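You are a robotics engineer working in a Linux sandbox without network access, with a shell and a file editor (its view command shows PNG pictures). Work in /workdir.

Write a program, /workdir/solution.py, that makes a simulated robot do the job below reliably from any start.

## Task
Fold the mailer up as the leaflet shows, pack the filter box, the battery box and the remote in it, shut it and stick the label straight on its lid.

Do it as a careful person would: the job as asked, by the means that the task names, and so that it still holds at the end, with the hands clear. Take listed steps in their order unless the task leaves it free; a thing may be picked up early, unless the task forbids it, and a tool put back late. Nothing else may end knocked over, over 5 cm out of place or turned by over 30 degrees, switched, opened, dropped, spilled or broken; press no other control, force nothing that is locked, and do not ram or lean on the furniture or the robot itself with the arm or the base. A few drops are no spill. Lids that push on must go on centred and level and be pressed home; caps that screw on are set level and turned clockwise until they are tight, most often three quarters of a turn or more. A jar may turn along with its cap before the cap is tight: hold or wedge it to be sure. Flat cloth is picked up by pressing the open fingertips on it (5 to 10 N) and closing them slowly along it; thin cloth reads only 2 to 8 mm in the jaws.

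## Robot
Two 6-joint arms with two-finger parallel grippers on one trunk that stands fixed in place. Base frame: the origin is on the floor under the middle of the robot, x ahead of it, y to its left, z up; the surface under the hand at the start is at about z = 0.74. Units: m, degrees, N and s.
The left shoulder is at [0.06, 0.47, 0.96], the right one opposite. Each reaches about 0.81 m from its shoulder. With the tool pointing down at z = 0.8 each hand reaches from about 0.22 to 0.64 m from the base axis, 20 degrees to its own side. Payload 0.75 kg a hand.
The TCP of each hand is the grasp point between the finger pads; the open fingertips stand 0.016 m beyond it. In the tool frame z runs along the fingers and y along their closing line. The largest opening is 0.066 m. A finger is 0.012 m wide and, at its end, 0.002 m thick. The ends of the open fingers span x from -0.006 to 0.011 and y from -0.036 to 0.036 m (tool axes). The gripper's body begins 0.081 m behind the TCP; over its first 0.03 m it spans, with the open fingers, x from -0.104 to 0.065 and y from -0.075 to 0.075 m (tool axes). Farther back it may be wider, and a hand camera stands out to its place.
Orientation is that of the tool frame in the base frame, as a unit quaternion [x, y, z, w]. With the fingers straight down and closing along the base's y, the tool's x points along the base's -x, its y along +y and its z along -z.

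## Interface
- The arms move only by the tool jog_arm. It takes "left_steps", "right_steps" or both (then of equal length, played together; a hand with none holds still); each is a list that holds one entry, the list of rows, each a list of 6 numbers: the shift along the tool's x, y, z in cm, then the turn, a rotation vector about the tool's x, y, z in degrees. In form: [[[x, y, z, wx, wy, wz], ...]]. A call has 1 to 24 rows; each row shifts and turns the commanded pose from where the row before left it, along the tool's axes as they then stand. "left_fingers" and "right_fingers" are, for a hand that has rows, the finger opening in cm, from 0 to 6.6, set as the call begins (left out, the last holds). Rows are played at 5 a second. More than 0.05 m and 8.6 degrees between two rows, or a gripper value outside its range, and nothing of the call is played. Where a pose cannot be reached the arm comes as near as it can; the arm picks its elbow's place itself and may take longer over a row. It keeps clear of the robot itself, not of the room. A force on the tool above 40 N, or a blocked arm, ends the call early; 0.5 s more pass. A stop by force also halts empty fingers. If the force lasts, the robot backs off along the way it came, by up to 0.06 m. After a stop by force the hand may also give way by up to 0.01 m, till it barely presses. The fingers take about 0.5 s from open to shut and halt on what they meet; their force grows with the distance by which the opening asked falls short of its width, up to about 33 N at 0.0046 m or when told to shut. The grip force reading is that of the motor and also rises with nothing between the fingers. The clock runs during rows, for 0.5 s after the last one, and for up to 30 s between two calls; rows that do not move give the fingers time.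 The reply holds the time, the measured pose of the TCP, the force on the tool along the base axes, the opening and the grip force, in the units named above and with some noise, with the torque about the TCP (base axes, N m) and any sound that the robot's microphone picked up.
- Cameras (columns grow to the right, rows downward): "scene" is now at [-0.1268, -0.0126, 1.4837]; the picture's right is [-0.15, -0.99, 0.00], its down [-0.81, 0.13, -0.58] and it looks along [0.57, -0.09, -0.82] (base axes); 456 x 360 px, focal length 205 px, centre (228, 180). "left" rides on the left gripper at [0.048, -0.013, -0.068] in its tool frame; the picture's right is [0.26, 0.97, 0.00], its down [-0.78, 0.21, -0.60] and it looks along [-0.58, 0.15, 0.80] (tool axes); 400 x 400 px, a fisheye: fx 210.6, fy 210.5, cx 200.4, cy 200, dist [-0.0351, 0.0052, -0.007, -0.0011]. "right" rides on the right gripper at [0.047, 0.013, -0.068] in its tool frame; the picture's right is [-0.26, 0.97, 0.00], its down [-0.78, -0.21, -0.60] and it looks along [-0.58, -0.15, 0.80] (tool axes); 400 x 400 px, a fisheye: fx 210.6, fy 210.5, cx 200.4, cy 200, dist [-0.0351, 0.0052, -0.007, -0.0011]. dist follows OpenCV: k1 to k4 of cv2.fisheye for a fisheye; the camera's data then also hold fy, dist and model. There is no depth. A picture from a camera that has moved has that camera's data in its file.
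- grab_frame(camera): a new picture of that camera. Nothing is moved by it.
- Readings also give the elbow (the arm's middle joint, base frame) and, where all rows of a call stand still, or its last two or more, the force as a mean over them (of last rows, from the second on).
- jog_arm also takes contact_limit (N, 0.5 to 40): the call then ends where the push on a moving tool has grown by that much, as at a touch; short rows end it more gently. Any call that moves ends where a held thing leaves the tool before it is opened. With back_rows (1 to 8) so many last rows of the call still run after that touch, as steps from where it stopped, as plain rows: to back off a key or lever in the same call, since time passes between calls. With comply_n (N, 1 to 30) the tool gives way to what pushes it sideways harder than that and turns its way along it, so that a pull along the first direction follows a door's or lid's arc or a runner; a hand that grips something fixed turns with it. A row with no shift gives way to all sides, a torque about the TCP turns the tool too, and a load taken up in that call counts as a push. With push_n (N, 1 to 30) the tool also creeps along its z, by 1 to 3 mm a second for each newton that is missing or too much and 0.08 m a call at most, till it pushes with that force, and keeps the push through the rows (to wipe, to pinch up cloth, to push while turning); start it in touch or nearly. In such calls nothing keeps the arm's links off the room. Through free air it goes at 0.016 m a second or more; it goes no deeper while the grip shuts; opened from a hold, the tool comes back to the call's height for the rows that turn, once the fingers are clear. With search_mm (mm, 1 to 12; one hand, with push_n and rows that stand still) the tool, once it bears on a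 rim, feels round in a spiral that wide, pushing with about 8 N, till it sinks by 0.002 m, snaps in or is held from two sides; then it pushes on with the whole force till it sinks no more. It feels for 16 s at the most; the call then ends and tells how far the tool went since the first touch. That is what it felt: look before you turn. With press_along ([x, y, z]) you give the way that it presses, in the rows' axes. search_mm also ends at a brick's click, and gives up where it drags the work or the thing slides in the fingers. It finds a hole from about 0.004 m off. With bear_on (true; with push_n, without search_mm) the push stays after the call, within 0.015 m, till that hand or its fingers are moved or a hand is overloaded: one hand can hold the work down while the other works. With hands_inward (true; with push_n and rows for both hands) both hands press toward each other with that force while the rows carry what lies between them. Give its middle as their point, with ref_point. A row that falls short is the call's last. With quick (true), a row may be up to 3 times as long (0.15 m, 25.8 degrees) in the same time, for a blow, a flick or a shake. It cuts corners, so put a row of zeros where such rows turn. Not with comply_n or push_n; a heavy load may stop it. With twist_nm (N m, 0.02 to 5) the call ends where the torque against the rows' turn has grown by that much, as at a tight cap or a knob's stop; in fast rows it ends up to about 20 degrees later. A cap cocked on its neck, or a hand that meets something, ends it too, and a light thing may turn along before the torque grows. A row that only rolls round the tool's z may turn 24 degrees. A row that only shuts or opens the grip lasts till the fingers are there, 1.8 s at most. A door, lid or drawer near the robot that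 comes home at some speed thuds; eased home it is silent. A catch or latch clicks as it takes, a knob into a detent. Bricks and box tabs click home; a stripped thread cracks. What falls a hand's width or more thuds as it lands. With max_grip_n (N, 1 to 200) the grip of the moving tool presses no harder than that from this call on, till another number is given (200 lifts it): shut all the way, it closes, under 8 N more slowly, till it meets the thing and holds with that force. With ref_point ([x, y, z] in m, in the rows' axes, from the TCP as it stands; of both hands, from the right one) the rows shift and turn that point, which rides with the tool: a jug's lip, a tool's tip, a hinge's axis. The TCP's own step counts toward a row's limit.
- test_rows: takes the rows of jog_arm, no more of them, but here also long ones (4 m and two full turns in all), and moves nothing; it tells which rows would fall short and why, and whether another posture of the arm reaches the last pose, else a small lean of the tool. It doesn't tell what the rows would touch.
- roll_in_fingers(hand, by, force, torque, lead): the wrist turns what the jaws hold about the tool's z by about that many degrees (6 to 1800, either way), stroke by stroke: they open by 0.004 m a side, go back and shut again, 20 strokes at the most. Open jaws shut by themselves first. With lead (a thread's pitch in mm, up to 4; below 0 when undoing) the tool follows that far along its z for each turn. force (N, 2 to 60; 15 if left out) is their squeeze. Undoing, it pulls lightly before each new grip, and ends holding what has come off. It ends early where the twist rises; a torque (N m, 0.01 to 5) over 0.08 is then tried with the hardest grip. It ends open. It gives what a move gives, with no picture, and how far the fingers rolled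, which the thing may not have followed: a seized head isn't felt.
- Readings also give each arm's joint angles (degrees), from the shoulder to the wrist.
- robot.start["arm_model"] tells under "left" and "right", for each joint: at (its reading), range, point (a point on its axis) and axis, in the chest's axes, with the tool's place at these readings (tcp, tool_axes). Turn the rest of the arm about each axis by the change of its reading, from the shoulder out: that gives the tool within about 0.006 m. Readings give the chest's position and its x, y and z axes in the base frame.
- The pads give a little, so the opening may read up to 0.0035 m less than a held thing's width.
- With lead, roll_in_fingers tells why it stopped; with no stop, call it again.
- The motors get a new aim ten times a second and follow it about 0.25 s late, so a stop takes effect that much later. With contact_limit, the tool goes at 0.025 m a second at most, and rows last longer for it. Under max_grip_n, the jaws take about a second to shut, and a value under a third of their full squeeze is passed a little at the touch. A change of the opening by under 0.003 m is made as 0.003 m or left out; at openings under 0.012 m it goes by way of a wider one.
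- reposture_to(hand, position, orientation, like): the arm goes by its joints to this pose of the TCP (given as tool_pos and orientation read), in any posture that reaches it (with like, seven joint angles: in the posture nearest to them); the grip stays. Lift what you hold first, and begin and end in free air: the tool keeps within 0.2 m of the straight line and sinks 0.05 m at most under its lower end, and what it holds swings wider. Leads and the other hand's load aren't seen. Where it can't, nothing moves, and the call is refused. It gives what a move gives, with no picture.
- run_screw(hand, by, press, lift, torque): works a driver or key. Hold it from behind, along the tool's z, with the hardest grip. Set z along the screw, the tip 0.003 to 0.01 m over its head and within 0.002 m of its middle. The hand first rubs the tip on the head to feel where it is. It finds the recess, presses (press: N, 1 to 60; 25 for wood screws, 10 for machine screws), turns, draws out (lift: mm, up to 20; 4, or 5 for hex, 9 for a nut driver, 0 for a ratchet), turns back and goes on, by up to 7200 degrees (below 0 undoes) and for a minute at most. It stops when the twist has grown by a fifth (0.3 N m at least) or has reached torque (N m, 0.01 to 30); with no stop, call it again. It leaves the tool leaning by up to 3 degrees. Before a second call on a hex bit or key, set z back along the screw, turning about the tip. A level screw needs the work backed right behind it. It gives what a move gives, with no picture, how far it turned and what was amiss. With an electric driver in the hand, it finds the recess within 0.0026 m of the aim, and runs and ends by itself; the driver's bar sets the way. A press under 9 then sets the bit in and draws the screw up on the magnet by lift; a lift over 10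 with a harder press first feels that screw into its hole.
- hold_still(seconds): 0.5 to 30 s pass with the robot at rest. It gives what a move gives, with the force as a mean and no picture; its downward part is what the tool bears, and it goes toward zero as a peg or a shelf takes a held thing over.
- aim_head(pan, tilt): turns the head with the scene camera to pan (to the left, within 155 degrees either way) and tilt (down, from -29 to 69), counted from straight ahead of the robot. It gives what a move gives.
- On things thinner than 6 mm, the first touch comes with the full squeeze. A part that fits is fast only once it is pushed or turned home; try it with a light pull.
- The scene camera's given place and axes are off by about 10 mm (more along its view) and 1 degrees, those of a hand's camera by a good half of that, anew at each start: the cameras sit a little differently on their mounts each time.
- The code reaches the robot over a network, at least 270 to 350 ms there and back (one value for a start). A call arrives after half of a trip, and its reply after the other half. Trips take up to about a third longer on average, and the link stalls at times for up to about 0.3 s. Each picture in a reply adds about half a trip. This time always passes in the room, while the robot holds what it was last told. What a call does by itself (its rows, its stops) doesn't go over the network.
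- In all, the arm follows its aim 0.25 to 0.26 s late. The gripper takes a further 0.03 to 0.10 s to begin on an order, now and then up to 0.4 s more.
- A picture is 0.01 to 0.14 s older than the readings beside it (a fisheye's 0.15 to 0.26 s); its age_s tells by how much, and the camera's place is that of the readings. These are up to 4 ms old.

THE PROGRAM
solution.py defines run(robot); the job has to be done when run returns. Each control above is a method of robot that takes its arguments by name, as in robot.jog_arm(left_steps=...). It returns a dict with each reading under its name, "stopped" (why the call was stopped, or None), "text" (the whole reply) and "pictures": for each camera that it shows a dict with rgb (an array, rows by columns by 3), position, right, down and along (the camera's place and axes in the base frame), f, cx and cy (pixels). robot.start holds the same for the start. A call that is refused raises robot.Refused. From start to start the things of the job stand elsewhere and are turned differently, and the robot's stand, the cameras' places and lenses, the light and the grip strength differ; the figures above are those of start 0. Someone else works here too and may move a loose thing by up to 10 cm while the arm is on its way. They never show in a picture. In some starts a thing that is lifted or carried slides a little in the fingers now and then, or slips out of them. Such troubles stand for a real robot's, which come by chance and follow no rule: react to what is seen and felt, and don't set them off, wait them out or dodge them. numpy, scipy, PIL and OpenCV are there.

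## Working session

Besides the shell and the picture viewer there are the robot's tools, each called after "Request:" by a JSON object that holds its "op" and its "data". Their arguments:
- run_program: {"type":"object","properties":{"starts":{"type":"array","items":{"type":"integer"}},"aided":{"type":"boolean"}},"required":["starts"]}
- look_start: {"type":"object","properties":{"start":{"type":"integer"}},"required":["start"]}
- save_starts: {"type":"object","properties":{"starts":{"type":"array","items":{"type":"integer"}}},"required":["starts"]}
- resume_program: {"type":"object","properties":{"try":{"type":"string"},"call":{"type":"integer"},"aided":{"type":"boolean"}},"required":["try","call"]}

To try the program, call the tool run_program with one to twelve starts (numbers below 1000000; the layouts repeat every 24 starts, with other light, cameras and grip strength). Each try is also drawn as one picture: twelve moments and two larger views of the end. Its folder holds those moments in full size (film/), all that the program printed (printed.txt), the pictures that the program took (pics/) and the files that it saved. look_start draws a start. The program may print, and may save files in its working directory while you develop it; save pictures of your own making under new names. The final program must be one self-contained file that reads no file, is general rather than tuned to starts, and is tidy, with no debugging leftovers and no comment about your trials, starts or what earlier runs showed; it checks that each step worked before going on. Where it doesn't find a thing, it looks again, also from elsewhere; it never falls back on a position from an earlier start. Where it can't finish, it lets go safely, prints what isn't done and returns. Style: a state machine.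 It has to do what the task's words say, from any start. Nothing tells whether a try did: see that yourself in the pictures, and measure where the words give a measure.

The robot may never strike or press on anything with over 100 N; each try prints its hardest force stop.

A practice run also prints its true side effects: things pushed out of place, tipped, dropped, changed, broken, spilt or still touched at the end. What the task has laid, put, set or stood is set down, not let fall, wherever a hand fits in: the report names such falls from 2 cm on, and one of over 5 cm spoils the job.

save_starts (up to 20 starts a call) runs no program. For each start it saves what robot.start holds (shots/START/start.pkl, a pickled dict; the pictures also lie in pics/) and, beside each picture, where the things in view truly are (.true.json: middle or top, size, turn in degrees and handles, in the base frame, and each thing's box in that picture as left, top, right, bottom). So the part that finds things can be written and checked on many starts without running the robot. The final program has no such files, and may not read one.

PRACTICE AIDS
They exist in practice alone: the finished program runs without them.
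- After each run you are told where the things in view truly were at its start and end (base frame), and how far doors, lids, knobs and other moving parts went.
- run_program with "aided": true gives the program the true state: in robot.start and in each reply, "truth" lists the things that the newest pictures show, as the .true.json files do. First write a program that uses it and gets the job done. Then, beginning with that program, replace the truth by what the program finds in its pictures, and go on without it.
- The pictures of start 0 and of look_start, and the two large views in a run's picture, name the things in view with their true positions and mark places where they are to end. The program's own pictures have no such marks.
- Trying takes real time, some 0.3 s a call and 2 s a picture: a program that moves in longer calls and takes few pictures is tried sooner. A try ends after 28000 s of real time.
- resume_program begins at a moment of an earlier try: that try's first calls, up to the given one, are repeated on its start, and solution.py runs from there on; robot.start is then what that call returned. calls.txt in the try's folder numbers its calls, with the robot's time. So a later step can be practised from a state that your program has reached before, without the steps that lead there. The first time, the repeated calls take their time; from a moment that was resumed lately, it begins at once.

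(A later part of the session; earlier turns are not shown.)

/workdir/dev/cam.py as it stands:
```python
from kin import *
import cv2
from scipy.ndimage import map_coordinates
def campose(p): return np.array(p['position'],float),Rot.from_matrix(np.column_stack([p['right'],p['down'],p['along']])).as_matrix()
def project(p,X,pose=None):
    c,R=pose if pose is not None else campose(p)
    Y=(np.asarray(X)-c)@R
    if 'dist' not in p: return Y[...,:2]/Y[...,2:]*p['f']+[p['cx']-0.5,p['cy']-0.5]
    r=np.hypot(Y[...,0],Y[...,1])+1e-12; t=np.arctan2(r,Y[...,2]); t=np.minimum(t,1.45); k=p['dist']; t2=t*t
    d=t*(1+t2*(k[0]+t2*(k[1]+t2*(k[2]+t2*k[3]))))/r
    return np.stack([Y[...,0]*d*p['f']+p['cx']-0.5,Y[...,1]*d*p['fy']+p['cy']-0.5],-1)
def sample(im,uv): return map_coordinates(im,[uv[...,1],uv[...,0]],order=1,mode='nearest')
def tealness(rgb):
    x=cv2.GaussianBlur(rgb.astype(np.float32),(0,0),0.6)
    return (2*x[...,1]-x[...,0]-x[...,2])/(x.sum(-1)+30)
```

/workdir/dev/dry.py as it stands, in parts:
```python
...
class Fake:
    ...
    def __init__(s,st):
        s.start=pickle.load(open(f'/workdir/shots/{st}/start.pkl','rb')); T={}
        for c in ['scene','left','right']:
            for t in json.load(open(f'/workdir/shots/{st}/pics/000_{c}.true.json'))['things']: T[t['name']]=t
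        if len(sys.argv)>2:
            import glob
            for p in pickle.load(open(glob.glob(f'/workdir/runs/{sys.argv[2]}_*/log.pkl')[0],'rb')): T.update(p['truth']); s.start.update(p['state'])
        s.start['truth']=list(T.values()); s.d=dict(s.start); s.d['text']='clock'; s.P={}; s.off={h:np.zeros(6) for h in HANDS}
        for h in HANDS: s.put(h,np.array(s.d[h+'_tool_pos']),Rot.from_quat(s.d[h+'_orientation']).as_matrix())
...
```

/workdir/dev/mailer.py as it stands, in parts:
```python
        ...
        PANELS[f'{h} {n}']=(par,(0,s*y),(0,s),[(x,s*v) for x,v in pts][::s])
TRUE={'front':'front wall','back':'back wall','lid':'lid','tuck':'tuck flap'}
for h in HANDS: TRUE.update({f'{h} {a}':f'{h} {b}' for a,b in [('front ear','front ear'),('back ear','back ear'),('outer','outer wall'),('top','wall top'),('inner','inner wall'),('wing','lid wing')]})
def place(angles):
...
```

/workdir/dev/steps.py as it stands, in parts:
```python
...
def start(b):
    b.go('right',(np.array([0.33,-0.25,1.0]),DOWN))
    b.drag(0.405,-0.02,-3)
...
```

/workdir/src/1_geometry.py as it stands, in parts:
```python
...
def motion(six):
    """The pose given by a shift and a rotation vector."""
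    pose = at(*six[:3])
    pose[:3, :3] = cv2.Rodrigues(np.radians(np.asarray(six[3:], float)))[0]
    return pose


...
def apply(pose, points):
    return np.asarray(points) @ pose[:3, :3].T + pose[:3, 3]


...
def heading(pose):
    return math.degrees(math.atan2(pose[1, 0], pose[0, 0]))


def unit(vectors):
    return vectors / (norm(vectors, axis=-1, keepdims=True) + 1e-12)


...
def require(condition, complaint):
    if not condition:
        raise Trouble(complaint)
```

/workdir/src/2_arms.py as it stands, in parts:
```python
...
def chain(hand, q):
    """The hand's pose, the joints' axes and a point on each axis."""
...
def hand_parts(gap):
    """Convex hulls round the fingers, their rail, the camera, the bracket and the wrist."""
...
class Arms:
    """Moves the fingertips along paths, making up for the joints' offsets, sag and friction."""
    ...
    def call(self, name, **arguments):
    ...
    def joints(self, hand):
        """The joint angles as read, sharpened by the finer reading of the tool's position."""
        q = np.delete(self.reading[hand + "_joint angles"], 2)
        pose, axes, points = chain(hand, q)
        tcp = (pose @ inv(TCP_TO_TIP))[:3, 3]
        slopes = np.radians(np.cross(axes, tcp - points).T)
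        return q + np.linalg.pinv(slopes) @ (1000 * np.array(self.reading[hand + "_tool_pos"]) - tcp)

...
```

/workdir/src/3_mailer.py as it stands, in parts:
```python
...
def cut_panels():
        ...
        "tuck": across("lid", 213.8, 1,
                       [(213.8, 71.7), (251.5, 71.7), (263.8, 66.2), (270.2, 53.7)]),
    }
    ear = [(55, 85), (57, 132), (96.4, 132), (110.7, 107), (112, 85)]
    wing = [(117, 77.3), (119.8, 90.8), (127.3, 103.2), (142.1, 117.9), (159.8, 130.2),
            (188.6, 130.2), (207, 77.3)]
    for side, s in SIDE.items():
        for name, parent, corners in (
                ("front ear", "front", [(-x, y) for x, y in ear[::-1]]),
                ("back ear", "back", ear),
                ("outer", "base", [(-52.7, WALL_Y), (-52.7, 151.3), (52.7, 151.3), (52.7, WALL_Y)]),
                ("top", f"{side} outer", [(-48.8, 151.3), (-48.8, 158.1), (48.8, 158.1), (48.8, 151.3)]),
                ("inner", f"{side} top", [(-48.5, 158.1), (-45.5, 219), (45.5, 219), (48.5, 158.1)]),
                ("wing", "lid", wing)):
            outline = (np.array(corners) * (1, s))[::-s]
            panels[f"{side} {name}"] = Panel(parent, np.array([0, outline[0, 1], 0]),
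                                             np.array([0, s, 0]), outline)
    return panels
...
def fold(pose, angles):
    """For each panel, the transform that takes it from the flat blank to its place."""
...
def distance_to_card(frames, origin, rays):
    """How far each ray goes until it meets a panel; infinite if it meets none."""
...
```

View /workdir/viz/a.png

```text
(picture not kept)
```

```bash
cd /workdir/dev && ls ../src && python - <<E
from cam import *
import pickle,json
rows={}
for s in range(24):
    S=pickle.load(open(f'/workdir/shots/{s}/start.pkl','rb'))
    for c in('scene','left','right'):
        p=S['pictures'][c]; x=cv2.GaussianBlur(p['rgb'].astype(np.float32),(0,0),.7).reshape(-1,3); R,G,B=x.T
        t=(G-R)/(G+R+20); b=(B-R)/(B+R+20); bg=(B-G)/(B+G+20)
        for n,mm,k in(('card',(t>.25)&(G>60)&(B<1.15*G),1000),('table',(t<.22)&(b>.1)&(B>1.08*G)&(G>80),1000),('yellow',(bg<-.3)&(t>-.12)&(G>100),80),('orange',(bg<-.2)&(t<-.18)&(R>150),60)):
            if mm.sum()>k: rows.setdefault((n,c=='scene'),[]).append([np.median(v[mm]) for v in(G,t,bg)]+[np.std(t[mm])])
        for th in json.load(open(f'/workdir/shots/{s}/pics/000_{c}.true.json'))['things']:
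            if th['name'] in('remote','label','order board') and 'box' in th:
                l,tp,r,bt=th['box']; w=(r-l)//4;h=(bt-tp)//4; R,G,B=np.median(p['rgb'][tp+h:bt-h+1,l+w:r-w+1].reshape(-1,3),0)
                rows.setdefault((th['name'],c=='scene'),[]).append([G,(G-R)/(G+R+20),(B-G)/(B+G+20)])
np.set_printoptions(precision=2)
for k,v in sorted(rows.items()): print(k,len(v),*np.percentile(v,[0,50,100],axis=0).T)
E
```

```text
1_geometry.py
2_arms.py
3_mailer.py
('card', False) 48 [ 86.8  107.58 146.35] [0.28 0.31 0.34] [-0.03 -0.    0.04] [0.02 0.02 0.02]
('card', True) 24 [ 90.31 105.35 148.23] [0.27 0.31 0.34] [-0.03  0.    0.03] [0.01 0.02 0.02]
('label', False) 25 [ 93.5 172.  210. ] [-0.08  0.01  0.03] [-0.09 -0.02  0.01]
('label', True) 24 [142.   171.25 236.  ] [-0.03  0.    0.04] [-0.04 -0.01  0.01]
('orange', False) 40 [ 97.66 120.31 161.34] [-0.27 -0.22 -0.19] [-0.33 -0.28 -0.22] [0.   0.01 0.02]
('orange', True) 13 [108.04 118.21 152.98] [-0.25 -0.23 -0.2 ] [-0.31 -0.28 -0.26] [0.01 0.01 0.02]
('order board', False) 36 [123.  154.5 202. ] [-0.02  0.02  0.11] [-0.1  -0.02  0.05]
('order board', True) 18 [127.  149.5 202. ] [-0.05  0.01  0.03] [-0.19 -0.07  0.01]
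('remote', False) 48 [nan nan nan] [nan nan nan] [nan nan nan]
('remote', True) 24 [37.5 50.5 74.5] [-0.04  0.    0.05] [-0.04 -0.    0.03]
('table', False) 40 [111.42 139.73 190.9 ] [0.07 0.1  0.14] [0.04 0.05 0.08] [0.   0.01 0.02]
('table', True) 17 [113.98 135.8  177.97] [0.07 0.1  0.13] [0.04 0.05 0.07] [0.   0.01 0.02]
('yellow', False) 47 [140.35 176.99 225.77] [-0.1  -0.06 -0.02] [-0.49 -0.44 -0.39] [0.   0.01 0.02]
('yellow', True) 24 [142.06 165.8  204.81] [-0.11 -0.07 -0.04] [-0.46 -0.43 -0.4 ] [0.   0.01 0.02]
numpy/_core/fromnumeric.py:3860: RuntimeWarning: Mean of empty slice.
  return _methods._mean(a, axis=axis, dtype=dtype,
numpy/_core/_methods.py:136: RuntimeWarning: invalid value encountered in divide
  ret = um.true_divide(
```

```bash
cd /workdir/src && cat > 4_vision.py <<'E'
# ---------------------------------------------------------------------------------------------
# Seeing
# ---------------------------------------------------------------------------------------------

CELL = 5.0
MAP_X, MAP_Y = np.arange(50, 800, CELL), np.arange(-700, 700, CELL)


def tealness(rgb):
    return (rgb[..., 1] - rgb[..., 0]) / (rgb[..., 1] + rgb[..., 0] + 20)


def blueness(rgb):
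    return (rgb[..., 2] - rgb[..., 1]) / (rgb[..., 2] + rgb[..., 1] + 20)


def looks_like_card(rgb):
    """1 for the mailer's teal, -1 for any other colour, 0 where it is too dark to tell."""
    teal = tealness(rgb) > 0.21
    return 1.0 * teal - (~teal & (rgb[..., 1] > 80))


def card_edge(inside, outside):
    """Whether an edge leads from teal card to something other than a dark part of the robot."""
    return ((tealness(inside) > 0.2) & (tealness(outside) < tealness(inside) - 0.08)
            & (tealness(outside) < 0.23)
            & ((outside[..., 1] > 60) | (tealness(outside) < -0.03)))


def finger_edge(inside, outside):
    return (inside[..., 1] < 85) & (outside[..., 1] > inside[..., 1] + 15)


class View:
    """A picture, with what the robot read of itself when it was taken."""

    def __init__(self, name, picture, arms):
        self.name = name
        axes = np.column_stack([picture[axis] for axis in ("right", "down", "along")])
        self.given = motion(np.r_[1000 * np.array(picture["position"]),
                                  np.degrees(Rotation.from_matrix(axes).as_rotvec())])
        self.camera = self.given
        self.focal = np.array([picture["f"], picture.get("fy", picture["f"])])
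        self.centre = np.array([picture["cx"], picture["cy"]]) - 0.5
        self.angles = np.linspace(0, 1.4, 300)
        self.radii = np.tan(self.angles)
        if "dist" in picture:
            self.radii = self.angles * np.polyval([*picture["dist"][::-1], 1], self.angles ** 2)
        self.rgb = cv2.GaussianBlur(np.asarray(picture["rgb"], np.float32), (0, 0), 0.7)
        self.joints = {hand: arms.joints(hand) for hand in HANDS}
        self.gaps = {hand: arms.gap(hand) for hand in HANDS}
        self.clear = np.ones(self.rgb.shape[:2], np.float32)

    def project(self, points, camera=None):
        camera = self.camera if camera is None else camera
        local = (points - camera[:3, 3]) @ camera[:3, :3]
        aside = norm(local[..., :2], axis=-1) + 1e-9
        radius = np.interp(np.arctan2(aside, local[..., 2]), self.angles, self.radii, right=9)
        return local[..., :2] * (radius / aside)[..., None] * self.focal + self.centre

    def rays(self, pixels):
        flat = (pixels - self.centre) / self.focal
        angle = np.interp(norm(flat, axis=-1), self.radii, self.angles)[..., None]
        return np.concatenate([unit(flat) * np.sin(angle), np.cos(angle)], -1) @ self.camera[:3, :3].T

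    def pixel_grid(self, spacing):
        height, width = self.clear.shape
        start = (spacing - 1) / 2
        return np.stack(np.meshgrid(np.arange(start, width, spacing),
                                    np.arange(start, height, spacing)), -1)

    @staticmethod
    def sample(image, pixels):
        if not pixels.size:
            return np.zeros(pixels.shape[:-1] + image.shape[2:])
        places = pixels.reshape(len(pixels), -1, 2).astype(np.float32)
        values = cv2.remap(image, places, None, cv2.INTER_LINEAR)
        return values.reshape(pixels.shape[:-1] + image.shape[2:])

    def colour(self, pixels):
        return self.sample(self.rgb, pixels)

    def sees(self, pixels):
        return self.sample(self.clear, pixels) > 0.9

    def mask_hands(self, offsets):
        """Mark the pixels that the lens or a hand may hide."""
        pixels = self.pixel_grid(4)
        rays = self.rays(pixels)
        clear = rays @ self.camera[:3, 2] > cos(60)
        for hand in HANDS:
            pose = chain(hand, self.joints[hand] + offsets[hand])[0]
            origin, ways = apply(inv(pose), self.camera[:3, 3]), rays @ pose[:3, :3]
            parts = hand_parts(round(self.gaps[hand]))
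            for hull in parts[:2] if hand == self.name else parts:
                normals, heights = hull.equations[:, :3], hull.equations[:, 3]
                rates = ways @ normals.T + 1e-9
                crossings = -(normals @ origin + heights - 1) / rates
                entry = np.where(rates < 0, crossings, 0).max(-1)
                clear &= entry > np.where(rates > 0, crossings, np.inf).min(-1)
        self.clear = cv2.resize(clear.astype(np.float32), self.clear.shape[::-1])

    def find_edges(self, points, along, outward, reach, accept):
        """Seek the nearest edge of the accepted kind across the outline at each of its points.

        Returns which points found one, where, and the outline's normal in the picture.
        """
        pixels = self.project(points)
        normals = unit(self.project(points + 0.1 * along) - pixels)[:, ::-1] * (1, -1)
        normals *= np.sign(dot(normals, self.project(points + 0.1 * outward) - pixels))[:, None]
        steps = np.arange(-reach - 2, reach + 2.1, 0.5)
        profiles = self.colour(pixels[:, None] + normals[:, None] * steps[:, None])
        inside, outside = profiles[:, :-8], profiles[:, 8:]
        change = norm(profiles[:, 5:-1] - profiles[:, 1:-5], axis=-1)
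        before, peak, after = change[:, :-2], change[:, 1:-1], change[:, 2:]
        edges = (peak >= before) & (peak > after) & (peak > 12) & accept(inside, outside)
        places = steps[4:-4] + 0.25 * (after - before) / np.maximum(2 * peak - before - after, 1e-6)
        best = np.where(edges, abs(places), np.inf).argmin(axis=1)
        targets = pixels + normals * places[np.arange(len(points)), best][:, None]
        found = edges.any(axis=1) & self.sees(pixels) & self.sees(targets)
        return found, targets[found], normals[found]


def refine(guess, prior, doubt, match, reaches):
    """Fit parameters to edges in pictures, seeking the edges within ever shorter reaches.

    `match(x, reach)` pairs a model with edges and returns a function that gives their misfit in
    pixels. The result is the parameters, their remaining doubt and the last misfits.
    """
    x = np.array(guess, float)
    firmness = 1 / np.square(doubt)
    for reach in reaches:
        misfit = match(x, reach)
        errors = misfit(x)
        slopes = np.column_stack([(misfit(x + 0.01 * nudge) - errors) / 0.01
                                  for nudge in np.eye(len(x))])
        scale = max(reach / 4, 0.6)
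        step = np.zeros(len(x))
        for _ in range(8):
            weights = 0.25 / (scale ** 2 + (errors + slopes @ step) ** 2)
            normal = slopes.T @ (weights[:, None] * slopes) + np.diag(firmness)
            step = np.linalg.solve(normal, firmness * (prior - x) - slopes.T @ (weights * errors))
        x += step
    return x, np.sqrt(np.diag(inv(normal))), misfit(x)


def from_above(views, feature, z):
    """Maps over the table of a colour feature at a height, one a view, 0 where it is unseen."""
    points = np.stack(np.broadcast_arrays(MAP_X[:, None], MAP_Y[None, :], z), -1)
    pixels = [view.project(points) for view in views]
    return np.array([feature(view.colour(p)) * view.sees(p) for view, p in zip(views, pixels)])


def search_table(views, marks, yaws):
    """The place on the table where a model's points best show their colours, and how well.

    `marks` holds pairs of a colour feature and the points, at their true heights, that have it.
    """
    layers = []
    for feature, points in marks:
        levels = np.round(points[:, 2] / 20)
        for level in np.unique(levels):
            layer = points[levels == level]
            seen = from_above(views, feature, layer[:, 2].mean()).mean(axis=0)
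            layers.append((seen.astype(np.float32) / len(points) / len(marks), layer))
    best_score, best_pose = -np.inf, None
    for yaw in yaws:
        scores = 0
        for seen, points in layers:
            cells = np.round(apply(rz(yaw), points)[:, :2] / CELL).astype(int)
            size = abs(cells).max()
            kernel = np.zeros((2 * size + 1, 2 * size + 1), np.float32)
            np.add.at(kernel, tuple((cells + size).T), 1)
            scores = scores + cv2.filter2D(seen, -1, kernel, borderType=cv2.BORDER_CONSTANT)
        i, j = np.unravel_index(scores.argmax(), scores.shape)
        if scores[i, j] > best_score:
            best_score, best_pose = scores[i, j], at(MAP_X[i], MAP_Y[j]) @ rz(yaw)
    return best_pose, best_score


def match_card(view, frames, reach):
    """Pair the mailer's outline in a view, and its brown cut edges, with edges in the picture.

    Returns a function of the rim's points and the camera's pose that gives the misfits.
    """
    origin = view.camera[:3, 3]
    points = RIM.placed(frames, RIM.points, True)
    outward = RIM.placed(frames, RIM.outward)
    normals = RIM.placed(frames, np.tile((0, 0, 1), (len(points), 1)))
    along = np.cross(normals, outward)
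    rays, distances = unit(points - origin), norm(points - origin, axis=1)
    aside = np.cross(along, rays)
    aside = unit(aside) * np.sign(dot(aside, outward))[:, None]
    half_width = HALF_CARD * np.where(RIM.creased, 1, abs(dot(normals, aside)))
    brown = RIM.fluted & (dot(outward, rays) < 0)
    shifts = aside * np.where(brown, -half_width, half_width)[:, None]
    unhidden = distance_to_card(frames, origin, rays) > distances - 2
    beside = unit(points + aside * (4 + distances / 100)[:, None] - origin)
    outermost = np.isinf(distance_to_card(frames, origin, beside))
    usable = unhidden & (outermost | (brown & (half_width > distances / 200)))
    chosen = np.flatnonzero(usable & (abs(dot(aside, outward)) > 0.15))
    found, targets, across = view.find_edges((points + shifts)[chosen], along[chosen], aside[chosen],
                                             reach, card_edge)
    chosen = chosen[found]
    return lambda rim, camera: dot(view.project((rim + shifts)[chosen], camera) - targets, across)


def match_fingers(view, hand_pose, reach):
    """Pair the outline of a camera's own open fingers with edges in its picture."""
    points, along = [], []
    for s in (1, -1):
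        corners = np.array([(-20.5, 4.2, -47.2), (-4.2, -0.25, -1.2), (5.2, -0.25, -1.2),
                            (5.2, 2.15, -1.2), (11.7, 15.1, -32.2)])
        corners = (corners + (0, view.gaps[view.name] / 2, 0)) * (1, s, 1)
        for first, count in ((0, 10), (1, 4), (3, 10)):
            points += list(np.linspace(corners[first], corners[first + 1], count + 2)[1:-1])
            along += [s * unit(corners[first + 1] - corners[first])] * count
    placed, along = apply(hand_pose, points), np.array(along) @ hand_pose[:3, :3].T
    outward = unit(np.cross(along, placed - view.camera[:3, 3]))
    found, targets, across = view.find_edges(placed, along, outward, reach, finger_edge)
    points = np.array(points)[found]
    return lambda pose, camera: dot(view.project(apply(pose, points), camera) - targets, across)


class Eyes:
    """Takes pictures, and knows how the cameras truly sit on their mounts."""

    CAMERAS = ("scene", *HANDS)

    def __init__(self, arms):
        self.arms = arms
        self.mount = {name: np.zeros(6) for name in self.CAMERAS}

    def hand_pose(self, view):
        return chain(view.name, view.joints[view.name] + self.arms.offset[view.name])[0]

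    def camera(self, view):
        camera = view.given @ motion(self.mount[view.name])
        if view.name in HANDS:
            camera = self.hand_pose(view) @ inv(chain(view.name, view.joints[view.name])[0]) @ camera
        return camera

    def locate(self, view):
        view.camera = self.camera(view)
        view.mask_hands(self.arms.offset)
        return view

    def take(self, *names):
        replies = [self.arms.call("grab_frame", camera=name) for name in names]
        return [self.locate(View(name, reply["pictures"][name], self.arms))
                for name, reply in zip(names, replies)]

    def find_mount(self, hand, views):
        """Find where a hand's camera sits from how it sees the open fingers."""
        def match(x, reach):
            self.mount[hand] = x
            for view in views:
                view.camera, view.clear = self.camera(view), np.ones_like(view.clear)
            matches = [match_fingers(view, self.hand_pose(view), reach) for view in views]

            def misfit(trial):
                self.mount[hand] = trial
                return np.concatenate([fit(self.hand_pose(view), self.camera(view))
                                       for view, fit in zip(views, matches)])
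            return misfit

        self.mount[hand], _, misfits = refine(np.zeros(6), 0, [5, 5, 8, 0.02, 0.02, 0.02], match,
                                              (30, 20, 12, 6, 3, 2))
        require((abs(misfits) < 1).sum() > 20 * len(views), f"the {hand} fingers were not made out")
        return match(self.mount[hand], 2)

    def calibrate(self, views, box):
        """Find the joints' offsets, the cameras' mounts and the flat blank's place all at once."""
        fingers = {hand: self.find_mount(hand, [view for view in views if view.name == hand])
                   for hand in HANDS}
        found = box.pose

        def adopt(x):
            self.mount = dict(zip(self.CAMERAS, x[:18].reshape(3, 6)))
            self.arms.offset = dict(zip(HANDS, x[18:30].reshape(2, 6)))
            box.pose = found @ at(x[30], x[31]) @ rz(x[32])

        def match(x, reach):
            adopt(x)
            matches = [match_card(self.locate(view), box.frames(), reach) for view in views]

            def misfit(trial):
                adopt(trial)
                rim = apply(box.pose, RIM.points)
                return np.concatenate([fit(rim, self.camera(view)) for view, fit in zip(views, matches)]
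                                      + [0.5 * fingers[hand](self.mount[hand]) for hand in HANDS])
            return misfit

        guess = np.r_[np.zeros(6), self.mount[LEFT], self.mount[RIGHT], np.zeros(15)]
        doubt = ([10, 10, 15, 1, 1, 1] + [5, 5, 8, 0.4, 0.4, 0.4] * 2
                 + [0.8, 0.3, 0.3, 3, 2, 1.5] * 2 + [20, 20, 5])
        x, _, misfits = refine(guess, 0, doubt, match, (30, 30, 20, 12, 8, 5, 3, 2))
        adopt(x)
        require((abs(misfits) < 1).sum() > 80 * len(views), "the cameras could not be calibrated")


class Box:
    """What is known of the mailer: its pose, its panels' angles and how doubtful these are."""

    def __init__(self):
        self.pose = at(z=BASE_Z)
        self.angle = dict.fromkeys(HINGES, 0.0)
        self.doubt = dict.fromkeys(HINGES, 0.3)

    def frames(self):
        return fold(self.pose, self.angle)

    def expect(self, name, angle, doubt=10):
        self.angle[name], self.doubt[name] = angle, doubt

    def surface(self, pose):
        """Points spread over the panels, a little inside their edges."""
        return RIM.placed(fold(pose, self.angle), RIM.points - 6 * RIM.outward, True)[::2]

    def search(self, views):
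        """Seek the mailer, folded as it is thought to be, all over the table."""
        marks = [(looks_like_card, self.surface(at(z=BASE_Z)))]
        self.pose = search_table(views, marks, range(-180, 180, 3))[0] @ at(z=BASE_Z)

    def agreement(self, views):
        """The share of the mailer's visible points that have its colour in the pictures."""
        points = self.surface(self.pose)
        votes = np.concatenate([looks_like_card(view.colour(pixels)) * view.sees(pixels)
                                for view in views for pixels in [view.project(points)]])
        return (votes > 0).sum() / (abs(votes).sum() + 3)

    def scan(self, views, name, candidates):
        """Give a panel the angle at which the mailer's outline best fills its colour."""
        seen = []
        for view in views:
            pixels = view.pixel_grid(5 if view.name in HANDS else 3).reshape(-1, 2)
            rays, origin = view.rays(pixels), view.camera[:3, 3]
            votes = looks_like_card(view.colour(pixels)) * view.sees(pixels)
            near = (norm(np.cross(rays, self.pose[:3, 3] - origin), axis=1) < 280) & (votes != 0)
            seen.append((origin, rays[near], votes[near]))

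        def score(angle):
            frames = fold(self.pose, {**self.angle, name: angle})
            filled = sum(votes @ np.isfinite(distance_to_card(frames, origin, rays))
                         for origin, rays, votes in seen)
            return filled - 0.1 * abs(angle - self.angle[name])

        self.expect(name, max([self.angle[name], *candidates], key=score))

    def fit(self, views, lifted=False):
        """Fit the pose and the panels' angles to the edges in the pictures."""
        start = self.pose if lifted else at(*self.pose[:2, 3], BASE_Z) @ rz(heading(self.pose))

        def frames(x):
            return fold(start @ motion(x[:6]), dict(zip(HINGES, x[6:])))

        def match(x, reach):
            matches = [match_card(view, frames(x), reach if view.name in HANDS else 2 + reach // 6)
                       for view in views]

            def misfit(trial):
                rim = RIM.placed(frames(trial), RIM.points, True)
                return np.concatenate([fit(rim, view.camera) for view, fit in zip(views, matches)])
            return misfit

        prior = np.r_[np.zeros(6), [self.angle[name] for name in HINGES]]
        doubt = ([8, 8, 8, 5, 5, 5] if lifted else [8, 8, 0.2, 0.1, 0.1, 4]) + list(self.doubt.values())
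        x, left, _ = refine(prior, prior, doubt, match, (20, 14, 8, 5, 3, 2))
        self.pose = start @ motion(x[:6])
        self.angle = dict(zip(HINGES, x[6:]))
        self.doubt = dict(zip(HINGES, np.minimum(doubt[6:], np.hypot(left[6:], 3))))


E
cat > ../dev/build <<'E'
#!/bin/bash
cat /workdir/src/[0-9]*.py > /workdir/dev/main.py
E
chmod +x ../dev/build; ../dev/build; cd ../dev; cat > off.py <<'E'
"""offline helpers: logs -> views"""
from main import *
import main,pickle,glob,time,json
np.set_printoptions(precision=2,suppress=True,linewidth=200)
TRUE={'front':'front wall','back':'back wall','lid':'lid','tuck':'tuck flap'}
for h in HANDS: TRUE.update({f'{h} {a}':f'{h} {b}' for a,b in [('front ear','front ear'),('back ear','back ear'),('outer','outer wall'),('top','wall top'),('inner','inner wall'),('wing','lid wing')]})
def short(n): return ''.join(w[0] for w in n.split()) if ' ' in n else n
def rundir(r,st=''): return sorted(glob.glob(f'/workdir/runs/{int(r):03d}_start{st or "*"}'))[0]
def load(r,st=''): return pickle.load(open(rundir(r,st)+'/log.pkl','rb'))
def bare():
    a=Arms.__new__(Arms); a.offset={h:np.zeros(6) for h in HANDS}; return Eyes(a)
def view(eyes,p): eyes.arms.reading=p['state']; return eyes.locate(View(p['cam'],p,eyes.arms))
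def starttruth(s):
    T={}
    for c in ['scene','left','right']:
        for t in json.load(open(f'/workdir/shots/{s}/pics/000_{c}.true.json'))['things']: T[t['name']]=t
    return T
def startviews(s):
    S=pickle.load(open(f'/workdir/shots/{s}/start.pkl','rb')); e=bare()
    return e,[view(e,dict(S['pictures'][c],cam=c,state=S)) for c in Eyes.CAMERAS]
def draw(v,frames=None,tag='',S=500,pts=None):
    im=np.clip(v.rgb[...,::-1],0,255); im=(255*(im/255.)**0.75).astype(np.uint8); o=np.array([0,0]); n=400
    if v.name=='scene':
        n=220; o=np.clip((v.project(np.array([[400,0,760.]]))[0]-n/2).astype(int),0,(456-n,360-n)); im=im[o[1]:o[1]+n,o[0]:o[0]+n]
    k=S/n; im=cv2.resize(im,(S,S),interpolation=cv2.INTER_CUBIC)
    if frames:
        X=RIM.placed(frames,RIM.points,True); c=v.camera[:3,3]; X=X[distance_to_card(frames,c,unit(X-c))>norm(X-c,axis=1)-2]; u=v.project(X)
        for a,ok in zip(u,v.sees(u)): cv2.circle(im,tuple(((a-o+.5)*k).astype(int)),1,(0,0,255) if ok else (0,200,255),-1)
    if pts is not None:
        for a in v.project(pts): cv2.circle(im,tuple(((a-o+.5)*k).astype(int)),1,(255,0,255),-1)
    if v.name!='scene': im=np.ascontiguousarray(im[::-1,::-1])
    cv2.putText(im,tag,(5,18),0,0.55,(0,255,255),2); return im
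def sheet(ims,cols):
    ims=list(ims)
    while len(ims)%cols: ims.append(ims[0]*0)
    cv2.imwrite('/workdir/viz/a.png',np.vstack([np.hstack(ims[i:i+cols]) for i in range(0,len(ims),cols)]))
E
python - <<E
from off import *
for st in (2,5,11):
    L=load(6,st); T=starttruth(st)['mailer']; print(st,T['centre'],T['yaw']+90)
    for sub in (slice(0,None,1),slice(0,None,5),slice(2,None,5)):
        e,V=startviews(st); b=Box(); t=time.time(); b.search(V[:1]); b.fit(V[:1]); 
        V+=[view(e,p) for h in HANDS for p in [p for p in L if p['cam']==h][sub]]; e.calibrate(V,b)
        print(len(V),b.pose[:2,3],round(heading(b.pose),2),*e.arms.offset.values(),e.mount['left'],round(time.time()-t))
        if sub.step==1: pickle.dump((e.arms.offset,e.mount),open(f'/workdir/viz/cal{st}.pkl','wb'))
E
```

```text
2 [0.347, 0.01, 0.741] 21.0
55 [352.58  10.18] 20.69 [ 1.45  0.45 -0.45 -3.79 -2.03 -1.15] [ 0.41  0.17 -0.17 -1.45 -1.29  0.56] [-2.8  -0.23 -4.27  0.27  0.58  0.04] 15
15 [351.11   9.77] 20.78 [ 1.52  0.26 -0.09 -3.75 -2.15 -0.99] [ 0.55  0.4  -0.33 -1.46 -1.21  0.89] [-2.47  0.06 -4.88  0.2   0.43  0.16] 4
13 [352.17  10.19] 20.76 [ 1.44  0.4  -0.33 -3.69 -2.15 -0.88] [ 0.45  0.22 -0.18 -1.47 -1.33  0.55] [-2.67 -0.2  -4.44  0.38  0.53  0.28] 4
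5 [0.349, -0.001, 0.742] 0.0
55 [352.03  -6.77] -1.03 [ 0.54  0.12 -0.07  1.   -2.98  1.58] [ 0.63  0.39 -0.18 -4.74  0.7  -1.06] [-2.45 -4.78  0.47  0.73 -0.35 -0.66] 15
15 [352.34  -5.96] -1.06 [ 0.5   0.13 -0.04  0.94 -2.97  1.67] [ 0.63  0.46 -0.29 -4.7   0.69 -1.08] [-2.23 -4.33  0.06  0.77 -0.45 -0.54] 4Traceback (most recent call last):
  File "<stdin>", line 6, in <module>
  File "/workdir/dev/main.py", line 770, in calibrate
    fingers = {hand: self.find_mount(hand, [view for view in views if view.name == hand])
                     ~~~~~~~~~~~~~~~^^^^^^^^^^^^^^^^^^^^^^^^^^^^^^^^^^^^^^^^^^^^^^^^^^^^^
  File "/workdir/dev/main.py", line 765, in find_mount
    require((abs(misfits) < 1).sum() > 20 * len(views), f"the {hand} fingers were not made out")
    ~~~~~~~^^^^^^^^^^^^^^^^^^^^^^^^^^^^^^^^^^^^^^^^^^^^^^^^^^^^^^^^^^^^^^^^^^^^^^^^^^^^^^^^^^^^^
  File "/workdir/dev/main.py", line 111, in require
    raise Trouble(complaint)
main.Trouble: the left fingers were not made out
```

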